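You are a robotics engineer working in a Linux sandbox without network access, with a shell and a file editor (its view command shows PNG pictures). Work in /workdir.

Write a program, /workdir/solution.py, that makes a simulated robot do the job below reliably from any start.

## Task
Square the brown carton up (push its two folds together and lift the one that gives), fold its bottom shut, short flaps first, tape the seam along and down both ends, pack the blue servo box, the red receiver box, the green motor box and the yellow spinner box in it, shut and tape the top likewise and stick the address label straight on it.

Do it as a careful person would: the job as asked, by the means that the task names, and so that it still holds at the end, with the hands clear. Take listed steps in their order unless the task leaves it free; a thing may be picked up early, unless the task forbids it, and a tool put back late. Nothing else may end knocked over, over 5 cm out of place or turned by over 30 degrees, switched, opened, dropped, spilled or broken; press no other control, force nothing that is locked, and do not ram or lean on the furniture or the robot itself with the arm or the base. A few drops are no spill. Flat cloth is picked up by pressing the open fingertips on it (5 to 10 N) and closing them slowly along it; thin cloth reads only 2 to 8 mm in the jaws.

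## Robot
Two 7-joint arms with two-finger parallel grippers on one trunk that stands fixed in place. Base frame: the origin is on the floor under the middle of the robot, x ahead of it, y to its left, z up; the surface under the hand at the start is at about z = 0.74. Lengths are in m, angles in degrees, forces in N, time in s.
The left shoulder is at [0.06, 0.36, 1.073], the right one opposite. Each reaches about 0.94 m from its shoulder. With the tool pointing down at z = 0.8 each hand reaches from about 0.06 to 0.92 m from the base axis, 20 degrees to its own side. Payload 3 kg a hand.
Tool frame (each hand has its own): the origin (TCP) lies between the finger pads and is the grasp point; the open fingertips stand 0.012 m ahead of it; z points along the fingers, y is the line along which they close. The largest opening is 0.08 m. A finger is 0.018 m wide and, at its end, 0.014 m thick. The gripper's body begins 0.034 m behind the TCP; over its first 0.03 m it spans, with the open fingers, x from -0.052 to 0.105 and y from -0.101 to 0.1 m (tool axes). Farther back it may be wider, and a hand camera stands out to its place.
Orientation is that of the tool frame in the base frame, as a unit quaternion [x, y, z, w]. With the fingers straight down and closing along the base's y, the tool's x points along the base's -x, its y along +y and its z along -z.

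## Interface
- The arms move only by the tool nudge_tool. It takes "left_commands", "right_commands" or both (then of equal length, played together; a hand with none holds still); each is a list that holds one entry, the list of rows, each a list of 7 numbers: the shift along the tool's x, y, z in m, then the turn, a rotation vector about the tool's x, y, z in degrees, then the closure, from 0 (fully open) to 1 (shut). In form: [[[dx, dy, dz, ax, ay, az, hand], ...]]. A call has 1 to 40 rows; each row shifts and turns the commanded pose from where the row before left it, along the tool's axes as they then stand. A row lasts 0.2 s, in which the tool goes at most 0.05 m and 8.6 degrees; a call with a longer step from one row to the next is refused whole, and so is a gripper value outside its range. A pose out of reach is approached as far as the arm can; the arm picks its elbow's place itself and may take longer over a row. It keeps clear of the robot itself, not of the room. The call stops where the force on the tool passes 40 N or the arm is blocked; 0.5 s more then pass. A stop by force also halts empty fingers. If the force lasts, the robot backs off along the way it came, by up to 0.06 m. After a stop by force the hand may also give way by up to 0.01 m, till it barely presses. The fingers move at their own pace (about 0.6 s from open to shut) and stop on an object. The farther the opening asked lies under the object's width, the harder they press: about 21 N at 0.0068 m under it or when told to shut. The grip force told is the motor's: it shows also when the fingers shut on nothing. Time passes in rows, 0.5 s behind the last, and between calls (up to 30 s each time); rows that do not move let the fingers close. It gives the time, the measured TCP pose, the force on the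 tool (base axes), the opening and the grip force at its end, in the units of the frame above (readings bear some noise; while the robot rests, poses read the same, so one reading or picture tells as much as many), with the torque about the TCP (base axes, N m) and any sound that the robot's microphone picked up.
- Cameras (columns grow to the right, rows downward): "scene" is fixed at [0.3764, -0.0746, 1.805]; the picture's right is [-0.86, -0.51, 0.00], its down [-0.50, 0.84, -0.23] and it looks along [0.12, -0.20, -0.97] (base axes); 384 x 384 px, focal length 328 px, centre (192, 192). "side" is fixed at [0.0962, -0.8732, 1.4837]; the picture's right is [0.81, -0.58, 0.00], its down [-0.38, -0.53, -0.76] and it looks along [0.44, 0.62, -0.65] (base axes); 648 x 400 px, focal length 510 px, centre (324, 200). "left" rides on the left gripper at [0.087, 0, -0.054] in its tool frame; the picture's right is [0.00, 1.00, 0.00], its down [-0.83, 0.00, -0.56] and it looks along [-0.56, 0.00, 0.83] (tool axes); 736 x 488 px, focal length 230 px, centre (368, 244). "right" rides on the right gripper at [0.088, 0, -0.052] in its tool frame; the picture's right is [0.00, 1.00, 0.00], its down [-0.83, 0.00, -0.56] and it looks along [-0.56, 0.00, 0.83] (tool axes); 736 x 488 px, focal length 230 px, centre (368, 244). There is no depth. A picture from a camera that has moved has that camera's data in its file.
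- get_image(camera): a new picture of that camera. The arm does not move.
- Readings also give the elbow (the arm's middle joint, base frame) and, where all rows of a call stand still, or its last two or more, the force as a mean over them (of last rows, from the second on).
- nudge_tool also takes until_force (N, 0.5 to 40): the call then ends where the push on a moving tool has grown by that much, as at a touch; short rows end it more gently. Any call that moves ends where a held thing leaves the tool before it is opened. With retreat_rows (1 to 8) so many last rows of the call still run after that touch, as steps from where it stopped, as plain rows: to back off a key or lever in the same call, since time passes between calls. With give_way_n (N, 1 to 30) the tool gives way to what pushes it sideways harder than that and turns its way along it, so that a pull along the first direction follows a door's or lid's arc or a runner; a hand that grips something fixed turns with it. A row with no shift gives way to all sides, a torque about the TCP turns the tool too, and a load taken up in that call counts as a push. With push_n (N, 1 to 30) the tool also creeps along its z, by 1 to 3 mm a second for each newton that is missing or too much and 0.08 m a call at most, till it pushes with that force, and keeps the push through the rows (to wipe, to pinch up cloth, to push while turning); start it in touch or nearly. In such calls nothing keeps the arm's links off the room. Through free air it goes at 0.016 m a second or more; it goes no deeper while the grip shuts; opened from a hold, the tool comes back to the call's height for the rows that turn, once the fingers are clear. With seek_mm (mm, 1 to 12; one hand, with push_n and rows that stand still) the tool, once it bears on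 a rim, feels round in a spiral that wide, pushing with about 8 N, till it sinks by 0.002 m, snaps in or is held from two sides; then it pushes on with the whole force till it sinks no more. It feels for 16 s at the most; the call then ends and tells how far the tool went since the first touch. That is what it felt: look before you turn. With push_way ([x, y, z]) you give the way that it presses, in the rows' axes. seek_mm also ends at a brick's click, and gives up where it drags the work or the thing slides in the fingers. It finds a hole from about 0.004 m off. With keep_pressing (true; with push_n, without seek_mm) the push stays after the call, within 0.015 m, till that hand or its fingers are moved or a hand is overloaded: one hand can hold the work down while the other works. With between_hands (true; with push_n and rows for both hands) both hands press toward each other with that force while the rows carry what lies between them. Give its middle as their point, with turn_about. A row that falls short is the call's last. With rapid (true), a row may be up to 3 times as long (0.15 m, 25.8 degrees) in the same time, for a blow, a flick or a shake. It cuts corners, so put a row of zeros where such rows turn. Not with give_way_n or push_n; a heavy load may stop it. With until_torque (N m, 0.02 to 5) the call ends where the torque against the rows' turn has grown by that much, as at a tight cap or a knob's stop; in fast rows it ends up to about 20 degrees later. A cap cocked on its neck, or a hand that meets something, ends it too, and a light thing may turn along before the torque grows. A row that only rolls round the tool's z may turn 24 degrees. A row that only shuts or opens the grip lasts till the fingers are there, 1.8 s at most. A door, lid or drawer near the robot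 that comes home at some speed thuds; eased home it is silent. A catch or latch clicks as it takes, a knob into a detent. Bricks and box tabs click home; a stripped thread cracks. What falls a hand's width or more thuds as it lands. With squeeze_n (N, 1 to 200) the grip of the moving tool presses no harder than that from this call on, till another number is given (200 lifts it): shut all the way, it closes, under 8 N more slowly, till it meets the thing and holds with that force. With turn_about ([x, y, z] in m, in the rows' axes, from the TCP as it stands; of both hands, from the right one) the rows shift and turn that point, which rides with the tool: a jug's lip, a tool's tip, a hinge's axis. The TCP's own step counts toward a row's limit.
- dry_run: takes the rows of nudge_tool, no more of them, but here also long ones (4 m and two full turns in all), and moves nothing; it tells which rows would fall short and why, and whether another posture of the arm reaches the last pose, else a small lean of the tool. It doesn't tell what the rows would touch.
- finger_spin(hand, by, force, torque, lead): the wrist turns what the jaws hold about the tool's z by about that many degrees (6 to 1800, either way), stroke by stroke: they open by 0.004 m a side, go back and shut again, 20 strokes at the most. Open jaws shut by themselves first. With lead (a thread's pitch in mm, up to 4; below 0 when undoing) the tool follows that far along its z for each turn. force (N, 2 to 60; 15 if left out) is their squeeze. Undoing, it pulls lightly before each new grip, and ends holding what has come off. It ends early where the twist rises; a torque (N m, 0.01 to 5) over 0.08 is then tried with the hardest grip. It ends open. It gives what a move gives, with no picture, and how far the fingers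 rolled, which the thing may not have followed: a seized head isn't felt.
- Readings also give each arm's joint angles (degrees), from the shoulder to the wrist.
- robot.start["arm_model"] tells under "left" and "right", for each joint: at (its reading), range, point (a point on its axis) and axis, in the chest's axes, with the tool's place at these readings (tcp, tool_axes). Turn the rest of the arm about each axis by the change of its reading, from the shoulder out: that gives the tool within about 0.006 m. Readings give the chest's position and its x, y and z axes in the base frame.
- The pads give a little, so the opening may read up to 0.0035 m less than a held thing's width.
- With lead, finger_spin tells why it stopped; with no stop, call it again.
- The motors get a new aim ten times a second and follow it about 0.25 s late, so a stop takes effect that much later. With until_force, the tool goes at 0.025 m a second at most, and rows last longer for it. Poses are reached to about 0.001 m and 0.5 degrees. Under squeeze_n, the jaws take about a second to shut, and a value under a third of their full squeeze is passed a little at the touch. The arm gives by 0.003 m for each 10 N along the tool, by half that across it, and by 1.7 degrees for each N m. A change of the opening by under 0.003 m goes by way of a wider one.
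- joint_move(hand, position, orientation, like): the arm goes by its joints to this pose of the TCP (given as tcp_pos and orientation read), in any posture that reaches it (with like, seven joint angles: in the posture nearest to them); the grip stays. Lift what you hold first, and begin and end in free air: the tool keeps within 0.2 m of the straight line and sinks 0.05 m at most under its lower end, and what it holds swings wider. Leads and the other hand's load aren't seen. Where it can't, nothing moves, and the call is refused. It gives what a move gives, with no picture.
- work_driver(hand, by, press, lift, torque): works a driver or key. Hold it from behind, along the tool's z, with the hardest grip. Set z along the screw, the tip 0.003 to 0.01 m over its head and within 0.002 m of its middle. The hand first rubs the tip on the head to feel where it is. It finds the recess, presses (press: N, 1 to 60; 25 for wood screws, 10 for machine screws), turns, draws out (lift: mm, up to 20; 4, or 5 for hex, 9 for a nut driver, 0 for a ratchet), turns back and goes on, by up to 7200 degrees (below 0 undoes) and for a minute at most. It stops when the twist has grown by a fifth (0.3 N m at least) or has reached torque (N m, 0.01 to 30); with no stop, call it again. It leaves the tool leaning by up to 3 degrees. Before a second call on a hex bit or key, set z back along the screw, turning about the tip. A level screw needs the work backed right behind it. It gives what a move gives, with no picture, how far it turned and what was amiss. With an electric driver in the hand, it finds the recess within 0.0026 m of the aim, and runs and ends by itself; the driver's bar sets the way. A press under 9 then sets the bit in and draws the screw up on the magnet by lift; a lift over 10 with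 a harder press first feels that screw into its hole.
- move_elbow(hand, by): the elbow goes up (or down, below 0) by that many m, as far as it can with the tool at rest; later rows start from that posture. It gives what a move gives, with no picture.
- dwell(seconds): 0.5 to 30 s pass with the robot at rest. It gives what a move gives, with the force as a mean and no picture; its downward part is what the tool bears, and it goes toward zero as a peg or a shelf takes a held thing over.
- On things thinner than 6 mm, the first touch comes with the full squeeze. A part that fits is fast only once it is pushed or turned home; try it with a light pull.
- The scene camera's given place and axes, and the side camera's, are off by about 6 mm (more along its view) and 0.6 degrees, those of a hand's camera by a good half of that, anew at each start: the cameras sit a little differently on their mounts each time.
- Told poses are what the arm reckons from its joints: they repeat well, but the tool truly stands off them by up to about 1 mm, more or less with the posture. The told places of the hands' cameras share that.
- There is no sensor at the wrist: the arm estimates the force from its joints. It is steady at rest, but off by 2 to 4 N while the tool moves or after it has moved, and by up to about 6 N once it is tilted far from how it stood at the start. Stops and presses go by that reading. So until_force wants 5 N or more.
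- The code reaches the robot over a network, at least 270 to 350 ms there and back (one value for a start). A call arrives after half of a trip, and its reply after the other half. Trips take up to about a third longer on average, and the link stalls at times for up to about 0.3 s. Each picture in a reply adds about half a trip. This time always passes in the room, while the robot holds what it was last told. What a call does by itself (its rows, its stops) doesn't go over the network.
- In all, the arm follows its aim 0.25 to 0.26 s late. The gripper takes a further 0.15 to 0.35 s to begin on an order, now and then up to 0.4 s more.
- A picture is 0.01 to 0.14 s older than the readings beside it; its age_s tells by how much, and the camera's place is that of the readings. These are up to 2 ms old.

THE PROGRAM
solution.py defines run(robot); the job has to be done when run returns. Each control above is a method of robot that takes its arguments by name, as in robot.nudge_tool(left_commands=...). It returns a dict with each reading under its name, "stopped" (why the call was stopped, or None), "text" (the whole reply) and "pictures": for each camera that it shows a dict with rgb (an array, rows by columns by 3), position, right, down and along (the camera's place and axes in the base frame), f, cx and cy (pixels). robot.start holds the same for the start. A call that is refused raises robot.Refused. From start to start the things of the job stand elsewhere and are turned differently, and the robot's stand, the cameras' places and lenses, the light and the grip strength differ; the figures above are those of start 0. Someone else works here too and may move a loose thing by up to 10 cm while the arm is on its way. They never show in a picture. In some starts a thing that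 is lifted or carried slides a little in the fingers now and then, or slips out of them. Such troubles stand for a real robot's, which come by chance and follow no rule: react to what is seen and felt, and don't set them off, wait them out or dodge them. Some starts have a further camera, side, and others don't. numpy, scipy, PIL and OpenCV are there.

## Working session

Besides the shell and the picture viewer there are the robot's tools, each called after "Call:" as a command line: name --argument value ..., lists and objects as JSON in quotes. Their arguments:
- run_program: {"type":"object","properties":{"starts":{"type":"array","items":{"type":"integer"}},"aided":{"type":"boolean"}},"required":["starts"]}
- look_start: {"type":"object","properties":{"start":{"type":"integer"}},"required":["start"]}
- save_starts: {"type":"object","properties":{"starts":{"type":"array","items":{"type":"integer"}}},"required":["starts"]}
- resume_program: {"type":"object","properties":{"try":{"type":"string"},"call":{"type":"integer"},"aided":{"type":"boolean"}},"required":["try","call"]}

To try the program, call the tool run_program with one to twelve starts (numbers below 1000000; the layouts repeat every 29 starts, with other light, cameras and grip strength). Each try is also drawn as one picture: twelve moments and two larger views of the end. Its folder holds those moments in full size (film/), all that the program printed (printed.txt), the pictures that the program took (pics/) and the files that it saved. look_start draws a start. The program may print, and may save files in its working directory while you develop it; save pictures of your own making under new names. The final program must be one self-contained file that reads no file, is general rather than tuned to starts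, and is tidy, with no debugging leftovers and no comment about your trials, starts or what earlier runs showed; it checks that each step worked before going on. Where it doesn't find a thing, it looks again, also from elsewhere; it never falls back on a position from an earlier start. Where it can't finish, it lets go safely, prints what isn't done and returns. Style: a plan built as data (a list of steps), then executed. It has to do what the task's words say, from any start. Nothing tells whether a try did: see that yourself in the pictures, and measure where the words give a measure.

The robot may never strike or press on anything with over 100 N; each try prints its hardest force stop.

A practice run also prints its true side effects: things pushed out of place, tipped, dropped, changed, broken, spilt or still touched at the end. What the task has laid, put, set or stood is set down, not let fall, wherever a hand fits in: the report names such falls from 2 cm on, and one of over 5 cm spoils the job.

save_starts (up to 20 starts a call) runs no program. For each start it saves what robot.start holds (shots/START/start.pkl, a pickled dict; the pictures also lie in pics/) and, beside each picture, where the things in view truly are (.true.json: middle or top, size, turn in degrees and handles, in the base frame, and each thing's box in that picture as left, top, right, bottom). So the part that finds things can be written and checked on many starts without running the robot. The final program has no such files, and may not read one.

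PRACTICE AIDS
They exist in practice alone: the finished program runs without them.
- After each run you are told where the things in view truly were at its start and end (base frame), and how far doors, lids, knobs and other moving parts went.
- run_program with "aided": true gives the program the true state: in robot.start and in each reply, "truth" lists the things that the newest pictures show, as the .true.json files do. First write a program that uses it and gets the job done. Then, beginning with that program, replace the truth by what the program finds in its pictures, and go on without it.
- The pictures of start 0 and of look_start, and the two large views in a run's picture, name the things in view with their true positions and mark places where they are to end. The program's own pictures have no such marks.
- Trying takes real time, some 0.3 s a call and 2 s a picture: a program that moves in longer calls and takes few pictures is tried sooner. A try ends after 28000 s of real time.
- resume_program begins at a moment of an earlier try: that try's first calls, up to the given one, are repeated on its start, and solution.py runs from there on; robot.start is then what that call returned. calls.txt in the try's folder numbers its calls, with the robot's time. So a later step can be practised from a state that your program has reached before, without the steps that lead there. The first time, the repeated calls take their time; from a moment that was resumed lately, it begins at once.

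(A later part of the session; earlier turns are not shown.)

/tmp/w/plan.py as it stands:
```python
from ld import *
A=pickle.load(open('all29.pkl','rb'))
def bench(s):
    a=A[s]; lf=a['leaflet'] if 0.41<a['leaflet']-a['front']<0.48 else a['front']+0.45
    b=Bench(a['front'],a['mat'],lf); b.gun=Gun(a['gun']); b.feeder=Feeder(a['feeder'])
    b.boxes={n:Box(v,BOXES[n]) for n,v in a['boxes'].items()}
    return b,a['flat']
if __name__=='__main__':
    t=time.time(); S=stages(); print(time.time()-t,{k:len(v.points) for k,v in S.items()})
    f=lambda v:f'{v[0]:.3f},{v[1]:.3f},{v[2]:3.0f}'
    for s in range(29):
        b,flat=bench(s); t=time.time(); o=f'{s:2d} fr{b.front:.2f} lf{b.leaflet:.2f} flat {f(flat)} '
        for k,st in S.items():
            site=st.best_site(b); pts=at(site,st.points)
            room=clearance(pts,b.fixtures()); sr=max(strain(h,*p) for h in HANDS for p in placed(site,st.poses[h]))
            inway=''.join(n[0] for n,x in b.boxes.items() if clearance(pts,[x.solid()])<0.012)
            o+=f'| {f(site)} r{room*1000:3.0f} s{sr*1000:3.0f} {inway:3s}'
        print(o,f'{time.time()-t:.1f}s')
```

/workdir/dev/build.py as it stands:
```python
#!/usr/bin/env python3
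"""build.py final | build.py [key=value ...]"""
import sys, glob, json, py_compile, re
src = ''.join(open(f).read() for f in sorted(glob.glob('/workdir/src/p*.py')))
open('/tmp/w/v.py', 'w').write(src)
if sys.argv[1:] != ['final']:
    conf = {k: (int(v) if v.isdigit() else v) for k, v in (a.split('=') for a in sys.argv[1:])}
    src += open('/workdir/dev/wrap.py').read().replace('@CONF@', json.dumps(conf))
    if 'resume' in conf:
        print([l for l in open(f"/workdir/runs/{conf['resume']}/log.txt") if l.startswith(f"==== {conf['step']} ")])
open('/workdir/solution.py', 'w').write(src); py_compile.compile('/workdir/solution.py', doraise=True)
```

```bash
cd /workdir; sed -n 360,700p src/p6*.py; cat src/p7*.py; cat dev/wrap.py
```

```text
        self.arms.move(*zip(*(placed(site, pair) for site, pair in stations)), **options)
        self.laden, self.put_down = (), None

    def lower_carton(self):
        self.arms.move(*([moved(self.arms.aim[hand], Z * -0.13)] for hand in HANDS), until_force=6)

    def fold_bottom_short_flaps(self):
        arms, site = self.arms, self.carton.site
        self.reach(site, *on_short_flaps(-25, 0.08), opening=0.08)
        self.confirm_carton(*HANDS)
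        arms.pair(site, [on_short_flaps(a) for a in [*ramp(-25, 90, 10), *ramp(95, 155, 5)]])
        arms.wait(4)
        arms.pair(site, [on_short_flaps(a) for a in ramp(150, 60, 5)] + [on_short_flaps(60, 0.1)])
        self.carton.angles[:2] = 85
        self.see_carton()
        require(min(self.carton.angles[:2]) > 60, "the short flaps didn't stay down")

    def turn_lengthwise(self):
        """Pinch a long flap and turn the carton, so that its seam will point away from the robot."""
        arms, site, goal = self.arms, self.carton.site, self.sites["bottom up"]
        if abs(site[2] - goal[2]) < 12:
            return
        self.reach(site, right=pinching(0.07), opening=0.04)
        self.confirm_carton("right")
        arms.move(right=placed(site, [pinching(0)]), pace=0.02)
        require(arms.grip("right", 0) > 0.0008, "the long flap isn't gripped")
        way = [placed(between_site, [pinching(0.004)])[0] for between_site in np.linspace(site, goal, 19)]
        arms.move(right=way + placed(goal, [pinching(0)]), pace=0.015)
        arms.grip("right", 0.032)
        arms.shift("right", Z * 0.06)
        self.carton.site = goal
        self.see_carton()
        require(abs(self.carton.site[2] - goal[2]) < 12, "the carton didn't turn")

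    def shut_long_flaps(self, x=0.0):
        """Press one long flap down with each hand, so far beyond the carton's middle. Gives the site of that place."""
        site, middle, first = beside(self.carton.site, x, 0), self.carton.middle, min(*self.carton.angles[2:], 45) - 18
        outside = [moved(pose, Y * 0.012 * side) for pose, side in zip(on_long_flaps(middle, first), (1, -1))]
        self.reach(site, *(moved(pose, Z * 0.08) for pose in outside))
        self.confirm_carton(*HANDS)
        self.arms.pair(site, [outside] + [on_long_flaps(middle, a) for a in ramp(first, 95, 5)], pace=0.03)
        return site

    def fold_long_flaps(self):
        site, middle = self.shut_long_flaps(), self.carton.middle
        self.arms.wait(6)
        way = [on_long_flaps(middle, a) for a in ramp(90, 30, 5)]
        self.arms.pair(site, way + [[moved(pose, Z * 0.06) for pose in way[-1]]])
        self.carton.angles[2:] = 45
        self.see_carton()
        require(min(self.carton.angles[2:]) > 25, "the long flaps didn't stay down")

    def shift_carton(self, stage, extra=lambda sites: 0):
        """If the carton stands badly for the next work, take it between both hands to a better site."""
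        arms, stage, site = self.arms, self.stages[stage], self.carton.site
        goal = stage.best_site(self.bench, extra)
        if stage.cost(self.bench, site) + extra(site[None]) < stage.cost(self.bench, goal) + extra(goal[None]) + 0.035:
            return
        z, half = self.carton.middle + 0.015, WIDTH - 0.0012
        self.reach(site, *clamp(z + 0.15, WIDTH + 0.05, 40, 90))
        self.confirm_carton(*HANDS)
        arms.pair(site, [clamp(z + 0.02, WIDTH + 0.03, 28, 90), clamp(z, WIDTH + 0.008, 28, 90)], pace=0.025)
        arms.pair(site, [clamp(z, half, 28, 90), clamp(z + 0.004, half, 28, 90)], pace=0.003)
        self.carry([(between_site, clamp(z + 0.004, half, 28, 90)) for between_site in np.linspace(site, goal, 6)], pace=0.008, degrees=2)
        arms.pair(goal, [clamp(z, half, 28, 90), clamp(z, WIDTH + 0.008, 28, 90)], pace=0.003)
        arms.pair(goal, [clamp(z + 0.02, WIDTH + 0.04, 28, 90), clamp(z + 0.15, WIDTH + 0.05, 45, 90)], pace=0.025)
        self.carton.site = goal
        self.see_carton()

    def turn_over(self):
        if self.carton.middle == ON_BOTTOM:
            return
        arms, site, goal = self.arms, self.carton.site, self.sites["top up"]
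        z, end, half = ON_FLAPS - 0.015, ON_BOTTOM + 0.0155, WIDTH - 0.0012
        self.reach(site, *clamp(z + 0.2, WIDTH + 0.08, 70, 0))
        arms.pair(site, [clamp(z + 0.2, WIDTH + 0.08, 40, -45), clamp(z + 0.15, WIDTH + 0.04, 35, -90)])
        self.confirm_carton(*HANDS)
        arms.pair(site, [clamp(z, WIDTH + 0.022, 35, -90), clamp(z, WIDTH + 0.007, 35, -90)], pace=0.025)
        arms.pair(site, [clamp(z, half, 35, -90)], pace=0.004)
        arms.pair(site, [clamp(z + 0.03, half, 35, -90), clamp(z + 0.11, half, 10, -90)], pace=0.01, degrees=3)
        self.carry([(between_site, clamp(z + 0.11, half, 10, roll))
                    for between_site, roll in zip(np.linspace(site, goal, 29), np.linspace(-90, 90, 29))])
        arms.pair(goal, [clamp(end + 0.08, half, 28, 90), clamp(end + 0.01, half, 28, 90)], pace=0.01, degrees=3)
        arms.pair(goal, [clamp(end, half, 28, 90), clamp(end, WIDTH + 0.007, 28, 90)], pace=0.004)
        arms.pair(goal, [clamp(end + 0.02, WIDTH + 0.04, 28, 90), clamp(end + 0.2, WIDTH + 0.06, 50, 90)], pace=0.02)
        self.carton = Carton(goal, ON_BOTTOM, (0, 0, 0, 0))
        self.see_carton()

    def spread_long_flaps(self):
        """Bend the long flaps outward, to make way for the hand."""
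        arms, site = self.arms, self.carton.site
        first = max(self.carton.angles[2:]) + 8
        self.reach(site, *(moved(pose, Z * 0.06) for pose in in_long_flaps(first, 0.004)))
        self.confirm_carton(*HANDS)
        arms.pair(site, [in_long_flaps(first, 0.004)] + [in_long_flaps(a) for a in ramp(first, -125, 5)], pace=0.02)
        arms.wait(2)
        arms.pair(site, [in_long_flaps(a) for a in ramp(-115, -55, 10)] + [[moved(pose, Z * 0.08) for pose in in_long_flaps(-55)]])
        self.carton.angles[2:] = -60
        self.see_carton()
        require(max(self.carton.angles[2:]) < -40, "the long flaps didn't stay spread")

    def bend_short_flaps(self, folding, ends, hold):
        """Top up: the left hand holds the carton down while the right one bends each short flap to its angle."""
        arms, site = self.arms, self.carton.site
        self.reach(site, left=on_rim(0.09), opening=0 if folding else 0.08)
        self.confirm_carton("left")
        arms.move(left=placed(site, [on_rim(0.008)]), pace=0.02)
        arms.move(left=placed(site, [on_rim(-0.007)]), pace=0.004)
        arms.opening["right"] = 0
        for inward, angle, end in zip((X, -X), self.carton.angles, ends):
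            first = angle - 10 if folding else angle + 6
            start = on_short_flap(inward, first, folding, 0.005)
            arms.travel(self.ceiling(), right=placed(site, [moved(start, Z * 0.04)])[0])
            arms.move(right=placed(site, [start] + [on_short_flap(inward, a, folding) for a in ramp(first, end, 5)]), pace=0.02)
            arms.wait(hold)
            back = [on_short_flap(inward, a, folding) for a in ramp(end, 85 if folding else -15, 7)]
            arms.move(right=placed(site, back + [moved(back[-1], Z * 0.06)]))
        arms.move(left=placed(site, [on_rim(0.04)]), pace=0.02)

    def spread_short_flaps(self):
        self.bend_short_flaps(False, (-75, -25), 0.5)
        self.carton.angles[:2] = -35, -10
        self.see_carton()
        require(max(self.carton.angles[:2]) < 3, "the short flaps didn't stay spread")

    def fold_top_short_flaps(self):
        self.see_carton()
        self.bend_short_flaps(True, (155, 155), 4)
        self.carton.angles[:2] = 88
        self.see_carton()
        require(min(self.carton.angles[:2]) > 60, "the short flaps didn't stay down")

    # ---- tape and label

    def grip_gun(self, pose):
        """Close the right hand on the gun's handle, at this pose of the gun's frame."""
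        arms, gun = self.arms, self.bench.gun
        arms.opening["right"] = 0.056
        arms.travel(self.ceiling(), right=placed(gun.site, [moved(pose, Z * 0.16)])[0])
        gun.site = self.home_in("tape gun", "right", "gun", gun_shape(gun.side), gun.site, lambda site: placed(site, [pose])[0], (0.06, 0))
        require(abs(arms.grip("right", 0) - 0.021) < 0.006, "the tape gun isn't gripped")

    def turn_gun_over(self):
        """The gun lies on its wrong side: raise it by the end of its handle, and lay it down the other way."""
        arms, bench = self.arms, self.bench
        goal = bench.spot_for_gun(self.carton.solids())
        self.grip_gun(by_gun_end(-1, 0))
        raising = placed(bench.gun.site, [by_gun_end(-1, angle) for angle in ramp(0, 90, 6)])
        arms.go("right", *(within_reach("right", pose, -0.01) for pose in raising), pace=0.012)
        arms.travel(TABLE + 0.29, right=placed(goal, [by_gun_end(1, 90, 0.015)])[0], pace=0.02, degrees=5)
        arms.go("right", *placed(goal, [by_gun_end(1, angle, -0.001) for angle in ramp(90, 0, 6)]), pace=0.012)
        arms.grip("right", 0.056)
        arms.shift("right", Z * 0.1, pace=0.02)
        bench.gun = self.locate("tape gun", self.look_over(goal, 1.05), lambda seen: find_gun(seen, bench), self.carton)
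        require(bench.gun.side > 0, "the tape gun still lies on its wrong side")

    def take_gun(self):
        self.grip_gun(ON_GUN)
        self.gun_home = self.gun_home or Gun(self.bench.gun.site)
        self.laden, self.put_down = ("right",), self.return_gun
        roller = Roller(self.arms, self.eyes, self.carton)
        self.arms.shift("right", Z * 0.03, pace=0.006)
        self.arms.shift("right", Z * 0.22, pace=0.03)
        return roller

    def return_gun(self):
        arms, rest = self.arms, placed(self.gun_home.site, [ON_GUN])[0]
        if arms.width("right") < 0.01:
            return
        arms.sweep("right", moved(arms.aim["right"], Z * lack(1.15, arms.aim["right"][0][2])), pace=0.03)
        arms.sweep("right", (vec(0.42, -0.55, 1.15), arms.aim["right"][1]), pace=0.03)
        arms.sweep("right", moved(rest, Z * 0.25), pace=0.03, degrees=6)
        arms.go("right", moved(rest, Z * 0.03), pace=0.03)
        arms.go("right", rest, pace=0.005, until_force=10)
        require(arms.width("right") > 0.01, "the tape gun slipped out")
        arms.grip("right", 0.056)
        self.bench.gun, self.gun_home, self.laden, self.put_down = self.gun_home, None, (), None
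        arms.shift("right", Z * 0.15, pace=0.015)

    def tape(self, stage):
        """The left hand holds the flaps shut; the gun runs up the far end, along the seam and down the near end."""
        arms, top = self.arms, self.carton.top()
        if self.bench.gun.side < 0:
            self.reach((0, 0, 0))
            self.turn_gun_over()
        if min(self.carton.angles[2:]) > 70 and self.is_taped():
            if self.gun_home:
                self.take_gun()
                self.return_gun()
            return
        self.shift_carton(stage)
        site = self.carton.site
        self.shut_long_flaps(0.065)
        arms.shift("left", Z * 0.009)
        arms.opening["left"] = 0.024
        arms.move(left=placed(site, [over_seam(top, 0.007)]), pace=0.012)
        arms.move(left=placed(site, [over_seam(top, -0.005)]), pace=0.004)
        arms.shift("right", Z * 0.03)
        self.carton.angles[:] = 90
        self.park("right")
        roller = self.take_gun()
        arms.sweep("right", placed(site, [taping(LENGTH + 0.035, top + 0.11, 100)])[0], pace=0.03, degrees=5)
        roller.run(UP_FAR_END, 1)
        arms.move(left=placed(site, [over_seam(top, 0.045), moved(over_seam(top, 0.065), Y * 0.08)]), pace=0.02)
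        arms.opening["left"] = 0
        arms.move(left=placed(site, [beside_seam(top, 0.05, 0.03), beside_seam(top, 0.01)]), pace=0.02)
        arms.move(left=placed(site, [beside_seam(top, -0.005)]), pace=0.005)
        roller.run(DOWN_NEAR_END, -1)
        arms.move(left=placed(site, [beside_seam(top, 0.03, 0.02), beside_seam(top, 0.15, 0.15)]), pace=0.02)
        self.return_gun()
        self.see_carton()
        require(self.is_taped(), "the tape doesn't cover the seam and both ends")

    def is_taped(self):
        views = zip(HANDS, placed(self.carton.site, at_ends(self.carton.top())))
        seam, *ends = tape_cover([self.look_from(**{hand: pose})[0] for hand, pose in views], self.carton)
        return seam > 0.9 and min(ends) > 0.75

    def take_label(self):
        arms, feeder = self.arms, self.bench.feeder
        hand = np.vstack([hand_points(pose, 0.03) for pose in placed(feeder.site, [at_label(ahead, 0.008) for ahead in (0, -0.025)])])
        self.shift_carton("label", lambda sites: np.array([
            12 * lack(0.008, clearance(hand, Carton(site, ON_BOTTOM, (90,) * 4).solids()[:1])) for site in sites]))
        self.park(*HANDS)
        hover = placed(feeder.site, [at_label(-0.03, 0.09)])[0]
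        arms.take_posture("right", (vec(0.55, -0.4, 1.1), hover[1]), ELBOW_OUT)
        arms.opening["right"] = 0.032
        arms.travel(self.ceiling(), right=hover)
        site, support = find_label(self.eyes.look("right"), feeder.site)
        require(support > 0.4, "the label isn't on its feeder")
        arms.move(right=placed(site, [at_label(-0.025, 0.006)]), pace=0.02)
        arms.move(right=placed(site, [at_label(0, 0.006), at_label(0, 0.002)]), pace=0.005)
        arms.grip("right", 0)
        arms.move(right=placed(site, [at_label(-0.003, 0.02)]), pace=0.004)
        arms.move(right=placed(site, [at_label(-0.01, 0.1)]), pace=0.008)
        require(find_label(self.eyes.look("right"), site)[1] < 0.6, "the label didn't come off its feeder")
        self.laden = ("right",)

    def stick_label(self):
        """Lay the label down from its far end on; the left fingers hold it while the right ones let go."""
        if not self.laden:
            return
        arms, site = self.arms, self.carton.site
        arms.travel(TABLE + 0.28, right=placed(site, [moved(laying(51), Z * 0.1)])[0], pace=0.025, degrees=6)
        self.confirm_carton("right")
        arms.move(right=placed(site, [moved(laying(51), Z * 0.04)]), pace=0.015)
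        arms.travel(self.ceiling(), left=placed(site, [at_held_label()])[0])
        slide, support = self.eyes.slide_of(*self.eyes.look("left", hiding=False), "paper", HELD_LABEL, X)
        require(support > 0.2, "the label isn't in the fingers")
        slide *= np.abs(slide / (0.004, 0.004, 2)).max() > 1

        def lay(poses, **options):
            arms.go("right", *(allow_for(slide, pose) for pose in placed(site, poses)), **options)

        lay([moved(laying(51), Z * 0.04)])
        lay([laying(a) for a in ramp(51, 13, 6)], pace=0.005)
        self.laden, arms.opening["left"] = (), 0
        arms.travel(self.ceiling(), left=placed(site, [moved(on_label(0.015, 0.05), Y * 0.1)])[0])
        arms.move(left=placed(site, [on_label(0.015, 0.03)]), pace=0.02)
        arms.move(left=placed(site, [on_label(0.015, -0.003)]), pace=0.005)
        arms.grip("right", 0.012)
        lay([moved(laying(13, 50), vec(-0.028, 0, 0.008))], pace=0.002, degrees=3)
        lay([moved(laying(13, 50), vec(-0.035, 0, 0.06))], pace=0.008)
        arms.move(left=placed(site, [on_label(0.015, 0.025)]), pace=0.006)
        self.park("right")

    def press_label(self):
        """Press the label on, from its far end to its near one, and see that it lies flat and straight."""
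        site = self.carton.site
        self.reach(site, left=on_label(0.05, 0.03))
        self.arms.move(left=placed(site, [on_label(along, up) for along in (0.05, 0.08, 0.1) for up in (0.025, -0.003, 0.025)]), pace=0.006)
        pictures = self.see_carton()
        label, support = find_label(pictures, beside(self.carton.site, LABEL_END[0] - LABEL[0] / 2, LABEL_END[1]), LABEL_END[2], 3)
        require(support > 0.5, "the label doesn't lie flat on the carton")
        require(abs(label[2] - self.carton.site[2]) < 6, "the label is askew")

    # ---- after a setback, and at the end

    def clear_hands(self):
        self.reach((0, 0, 0))

    def draw_off(self, hands):
        arms = self.arms
        for hand in hands:
            if arms.opening[hand] == 0:
                arms.grip(hand, min(arms.width(hand) + 0.012, 0.08))
            with contextlib.suppress(OutOfReach):
                arms.go(hand, moved(backed(arms.aim[hand], 0.025), Z * 0.015), pace=0.01)
        self.park(*hands)

    def let_go(self):
        """Draw the hands off the work, and put down what they hold, unless it is the label."""
        laden = self.laden
        self.arms.wait(1)
        self.draw_off([hand for hand in HANDS if hand not in laden])
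        if self.put_down:
            self.put_down()
            self.laden, self.put_down = (), None
            self.draw_off(laden)

    def recover(self):
        """Let go, and look at everything anew."""
        self.let_go()
        if self.carton:
            self.see_carton()
        if self.carton and not self.laden:
            self.take_stock()


# After a setback, the work goes back by so many steps.
Step = namedtuple("Step", "name action arguments back", defaults=((), 0))

PLAN = [
    Step("find the things", Job.take_stock),
    Step("make room", Job.make_room),
    Step("bring the flat carton into reach", Job.slide_carton, back=1),
    Step("square the carton up", Job.square_up, back=2),
    Step("stand it bottom up", Job.stand_up),
    Step("fold the bottom's short flaps", Job.fold_bottom_short_flaps),
    Step("turn it lengthwise", Job.turn_lengthwise),
    Step("fold the bottom's long flaps", Job.fold_long_flaps),
    Step("tape the bottom", Job.tape, ["bottom up"]),
    Step("turn the carton over", Job.turn_over),
    Step("spread the top's long flaps", Job.spread_long_flaps),
    Step("spread the top's short flaps", Job.spread_short_flaps),
    Step("pack the blue servo box", Job.pack, ["blue"]),
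    Step("pack the red receiver box", Job.pack, ["red"]),
    Step("pack the green motor box", Job.pack, ["green"]),
    Step("pack the yellow spinner box", Job.pack, ["yellow"]),
    Step("fold the top's short flaps", Job.fold_top_short_flaps),
    Step("fold the top's long flaps", Job.fold_long_flaps),
    Step("tape the top", Job.tape, ["top up"]),
    Step("take the label", Job.take_label),
    Step("stick the label on", Job.stick_label),
    Step("press it on", Job.press_label),
    Step("clear the hands", Job.clear_hands),
]
ATTEMPTS = 5


def attempt(robot, name, action, *arguments):
    """Tells whether the action went through."""
    try:
        action(*arguments)
        return True
    except (Trouble, robot.Refused, ValueError) as trouble:
        print(f"While trying to {name}: {trouble}")
        return False


def run(robot):
    job, index, settled, setbacks = Job(robot), 0, True, [0] * len(PLAN)
    while index < len(PLAN) and max(setbacks) < ATTEMPTS:
        step = PLAN[index]
        if not settled:
            settled = attempt(robot, "find the things again", job.recover)
            setbacks[index] += not settled
        elif attempt(robot, step.name, step.action, job, *step.arguments):
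            index += 1
        else:
            setbacks[index] += 1
            index, settled = index - step.back, False
    if index < len(PLAN):
        attempt(robot, "let go", job.let_go)
        print("Not done: " + "; ".join(step.name for step in PLAN[index:]))
    else:
        print("The carton is packed, taped and labelled.")


# ================================================================ development wrapper
import pickle, sys, os, time, json
CONF = json.loads('@CONF@')
LOG = open('log.txt', 'w', buffering=1)
def log(*a): print(*a, file=LOG)
def mm(v, k=1000, d=0): return ",".join(f"{x*k:.{d}f}" for x in v)
def thing(T, name): return next((t for t in T or [] if t['name'] == name), None)

SEEN = {}
def brief(T):
    out = ''
    for s, key in brief_all(T):
        if SEEN.get(key) != s.replace('-0 ', '0 '): out += s
        SEEN[key] = s.replace('-0 ', '0 ')
    return out

def brief_all(T):
    for t in sorted(T or [], key=lambda t: t['name']):
        n = t['name']; s = ''
        if n == 'brown carton': s += f"C[{mm(t['centre'])} y{t['yaw']:.0f} t{t['tilt']}] "
        elif n.startswith('brown carton') and 'now' in t:
            w = n.split()[2:]; s += w[0][0].upper() + w[1][0] + f"={t['now']:.0f} "
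        elif 'centre' in t and (n.endswith(' box') or 'gun' in n or 'label' in n):
            s += f"{'gun' if 'gun' in n else n[:3]}[{mm(t['centre'])} y{t.get('yaw', 0):.0f} t{t.get('tilt')}] "
        yield s, n

class Spy:
    def __init__(self, robot):
        self.robot, self.start, self.Refused, self.n, self.truth, self.last = robot, robot.start, robot.Refused, 0, robot.start.get('truth'), robot.start
        self.shots, self.peak = [], 0
    def __getattr__(self, name):
        def call(**k):
            self.n += 1
            r = getattr(self.robot, name)(**k)
            self.truth = r.get('truth', self.truth)
            who = next((f.f_code.co_name + ':' + str(f.f_lineno) for f in frames() if isinstance(f.f_locals.get('self'), Job) and f.f_code.co_name not in ('reach', 'carry', 'look_from', 'park', 'lay')), '')
            s = f"[{self.n}] {name[:5]} {who}"
            if name == 'get_image':
                self.shots.append(dict(n=self.n, hand=k['camera'], shot=r['pictures'][k['camera']], who=who, truth=r.get('truth'), reading={a: b for a, b in self.last.items() if a not in ('pictures', 'truth', 'arm_model', 'text')}))
            elif 'clock' in r:
                self.last = r
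                s += f" t{r['clock']:.0f}"
                for h in HANDS:
                    if name != 'nudge_tool' or h + '_commands' in k:
                        s += f" |{h[0].upper()} {mm(r[h+'_tcp_pos'])} F{mm(r[h+'_contact_force'],1)} w{r[h+'_width']*1000:.1f} q{mm(r[h+'_joint angles'],1)}"
                    self.peak = max(self.peak, np.linalg.norm(r[h + '_contact_force']))
                if r['stopped']: s += ' STOP ' + str(r['stopped'])
                s += ''.join(' <' + l + '>' for l in r['text'].split('\n') if 'heard' in l or 'out of reach' in l)
            t = brief(r.get('truth'))
            if t or name != 'get_image': log(s + (' ## ' + t if t else ''))
            return r
        return call

def frames():
    f = sys._getframe(1)
    while f: yield f; f = f.f_back

def true_carton(T, like):
    f = thing(T, 'brown carton')
    if not f: return None
    if like.middle is None:
        w = thing(T, 'brown carton left wall') or thing(T, 'brown carton right wall')
        b = thing(T, 'brown carton back wall')
        angle = w['now'] if w and 'left' in w['name'] else 180 - b['now'] if b else like.angles[0]
        return Carton((*f['centre'][:2], wrap(f['yaw'] + 90)), None, [angle])
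    other = thing(T, 'brown carton back wall') or thing(T, 'brown carton inside')
    if not other: return None
    a = turn(Z, f['yaw']) @ Y
    c = (vec(*f['centre']) + other['centre']) / 2 if 'centre' in other else vec(*f['centre']) + a * np.sign(a @ (vec(*other['top']) - f['centre'])) * WIDTH
    site = vec(c[0], c[1], like.site[2] + wrap(f['yaw'] - like.site[2], 180))
    angles = like.angles.copy()
    for t in T:
        if t['name'].startswith('brown carton') and t['name'].endswith('flap') and t['pivot'][2] > c[2]:
            d = turn(Z, site[2]).T @ (vec(*t['pivot']) - c)
            angles[int(d[0] > 0) if abs(d[0]) > abs(d[1]) else 2 + int(d[1] > 0)] = t['now']
    return Carton(site, like.middle, angles)

def pack_obj(o):
    if isinstance(o, (Carton, Box, Gun, Feeder, Bench)): return ('@', type(o).__name__, {k: pack_obj(v) for k, v in vars(o).items()})
    return {k: pack_obj(v) for k, v in o.items()} if isinstance(o, dict) else o
def unpack_obj(o):
    if isinstance(o, tuple) and len(o) == 3 and isinstance(o[0], str) and o[0] == '@':
        x = object.__new__(globals()[o[1]]); vars(x).update({k: unpack_obj(v) for k, v in o[2].items()}); return x
    return {k: unpack_obj(v) for k, v in o.items()} if isinstance(o, dict) else o

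def dump_state(job):
    return dict(n=job.arms.robot.n, opening=job.arms.opening, aim=job.arms.aim, mounts=job.eyes.mounts, casts=job.eyes.casts,
                job=pack_obj({k: v for k, v in vars(job).items() if k not in ('arms', 'eyes', 'stages', 'put_down')}))

def load_state(job, S):
    job.arms.robot.n = S['n']; job.arms.opening, job.arms.aim = S['opening'], S['aim']
    job.eyes.mounts, job.eyes.casts = S['mounts'], S['casts']
    if 'job' in S:
        vars(job).update(unpack_obj(S['job'])); vars(job.bench).setdefault('misses', []); return
    job.carton = Carton(**S['carton']); b = S['bench']
    job.bench = Bench(b['front'], b['mat'], b['leaflet']); job.bench.gun = Gun(b['gun']); job.bench.feeder = Feeder(b['feeder'])
    job.bench.boxes = {k: Box(**v) for k, v in b['boxes'].items()}; job.sites = S['rest']['sites']
    job.packed = {k: Box((0, 0, 0), BOXES[k]) for k in S['rest']['packed']}

_see, _stock, _seek, _fit, _cover, _attempt = Job.see_carton, Job.take_stock, Carton.seek, fit, tape_cover, attempt
def fit(*a, **k):
    v, q = _fit(*a, **k); f = sys._getframe(1)
    if f.f_code.co_name == 'slide_of': log(f"   SLIDE {a[1]} {mm(v[:2],1000,1)} {v[2]:.1f} q{q:.2f}")
    elif isinstance(f.f_locals.get('self'), Job) or sys._getframe(2).f_code.co_name in ('confirm_carton', 'take_label', 'press_label'):
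        log(f"   FIT {a[1]} {mm(v[:2])} {v[2]:.1f} q{q:.2f} d {mm(v[:2]-a[3][:2])} {v[2]-a[3][2]:.1f}")
    return v, q
def seek(self, *a, **k):
    c, q = _seek(self, *a, **k); seek.q = q; return c, q
def tape_cover(*a):
    r = _cover(*a); log('   TAPE', np.round(r, 2)); return r
def see(job):
    spy, belief = job.arms.robot, pickle.loads(pickle.dumps(vars(job.carton)))
    try: return _see(job)
    finally:
        c = job.carton; t = true_carton(spy.truth, c)
        spy.shots[-1]['belief'] = belief; spy.shots[-1]['true'] = t and dict(vars(t))
        s = f"   SEE {mm(c.site[:2])} y{c.site[2]:.1f} a{mm(c.angles,1)} sk{c.skew:.0f} q{getattr(seek, 'q', 0):.2f}"
        if t:
            e = c.site - t.site; s += f" err {mm(e[:2],1000,1)} y{e[2]:.1f} true {mm(t.angles,1)}" + (' BAD' if np.abs(e * (1, 1, 0.0015)).max() > 0.0035 else '')
        log(s)
def stock(job):
    _stock(job); b = job.bench; f = lambda v: f"{mm(v[:2])},{v[2]:.0f}"
    log(f"   STOCK front {b.front:.3f} mat {b.mat:.3f} leaflet {b.leaflet:.3f} carton {f(job.carton.site)} gun {f(b.gun.site)} {b.gun.side} feeder {f(b.feeder.site)}",
        *(f"{k}{'*' * (k in job.packed)} {f(v.site)} h{v.size[2]*1000:.0f} z{v.base*1000:.0f}" for k, v in {**b.boxes, **job.packed}.items()))
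Job.see_carton, Job.take_stock, Carton.seek = see, stock, seek
PLAN[0] = PLAN[0]._replace(action=stock)
ATTEMPTS = CONF.get('attempts', ATTEMPTS)
_run, _Job = run, Job

def run(robot):
    global attempt, Job, PLAN
    spy = Spy(robot); job = _Job(spy); first = CONF.get('step', 0); names = [s.name for s in PLAN]
    if CONF.get('resume'): load_state(job, pickle.load(open(f"/workdir/runs/{CONF['resume']}/state{first}.pkl", 'rb')))
    PLAN = [s._replace(back=min(s.back, i)) for i, s in enumerate(PLAN[first:CONF.get('last', 99) + 1])]
    def attempt(robot, name, action, *arguments):
        index = names.index(name) if name in names else 99
        if index < 99 and not os.path.exists(f'state{index}.pkl'): pickle.dump(dump_state(job), open(f'state{index}.pkl', 'wb'))
        log(f"==== {index} {name} after call {spy.n} cpu {time.process_time():.0f}"); spy.peak = 0
        def logged(*a):
            try: action(*a)
            except Exception as e: log('   TROUBLE', repr(e)[:150]); raise
        ok = _attempt(robot, name, logged, *arguments)
        log(f"   peak {spy.peak:.0f}", {k: np.round(v, 3).tolist() for k, v in job.sites.items()} if index == 1 else '')
        return ok
    _Job.__new__ = lambda *a: job; _Job.__init__ = lambda *a: None
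    try: _run(spy)
    finally:
        pickle.dump(dump_state(job), open(f'state{first + len(PLAN)}.pkl', 'wb'))
        for s in spy.shots:
            ok, png = cv2.imencode('.png', np.asarray(s['shot']['rgb'], np.uint8), [cv2.IMWRITE_PNG_COMPRESSION, 1]); s['shot'] = {**s['shot'], 'rgb': png}
        pickle.dump(dict(shots=spy.shots, mounts=job.eyes.mounts, casts=job.eyes.casts), open('shots.pkl', 'wb'))
```

```bash
cd /workdir; cat /tmp/w/mk.py; python3 dev/build.py x=1
```

```text
# the whole plan on the mock, with vision stubbed out
import sys,os,pickle,time,numpy as np
sys.path.insert(0,'/workdir/dev')
import v as S
from mock import Mock
import plan
for n in ('Box','Gun','Feeder','Bench'): setattr(plan,n,getattr(S,n))
class J(S.Job):
    def take_stock(self):
        self.bench,flat=plan.bench(self.s); self.carton=S.Carton(flat,None,[2])
    def see_carton(self,*a): return []
    def confirm_carton(self,*h): pass
    def is_taped(self): self.flip=not getattr(self,'flip',True); return True
    def pick(self,name,g):
        self.notes+=f' {name[0]}{g.hand[0].upper()}{g.tilt}'+(f'!{g.shortfall*1000:.0f}' if g.shortfall>0.0005 else ''); return S.Job.pick(self,name,g)
S.fit=lambda pictures,kind,model,guess,*a,**k:(S.vec(*guess),1.0)
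S.Eyes.look=lambda self,*h:[]
S.Arms.width=lambda self,h:0.04
real=S.require
S.require=lambda c,m: None if 'gripped' in str(m) else real(c,m)
for s in map(int,sys.argv[1:]):
    m=Mock(s); j=J(m); j.s=s; j.notes=''; out=''; t0=time.time()
    for st in S.PLAN:
        n0=len(m.trace); getattr(j,st.action.__name__)(*st.arguments)
        bad=[(S.strain(h,*t[h]),h,t[h]) for t in m.trace[n0:] for h in S.HANDS]
        if bad and max(b[0] for b in bad)>0.013:
            w,h,(p,R)=max(bad,key=lambda b:b[0]); out+=f'\n     {st.name} {h} {round(w*1000)} {np.round(p,2).tolist()}'
        if st.name=='make room': j.notes+=' |'
    print(s,f"t{m.r['clock']:.0f} cpu{time.time()-t0:.0f}",j.notes,out,flush=True)
```

```bash
cd /workdir; cp -r src /tmp/w/src_058; python3 -m pyflakes solution.py 2>/dev/null | head
```

```text
(no output)
```

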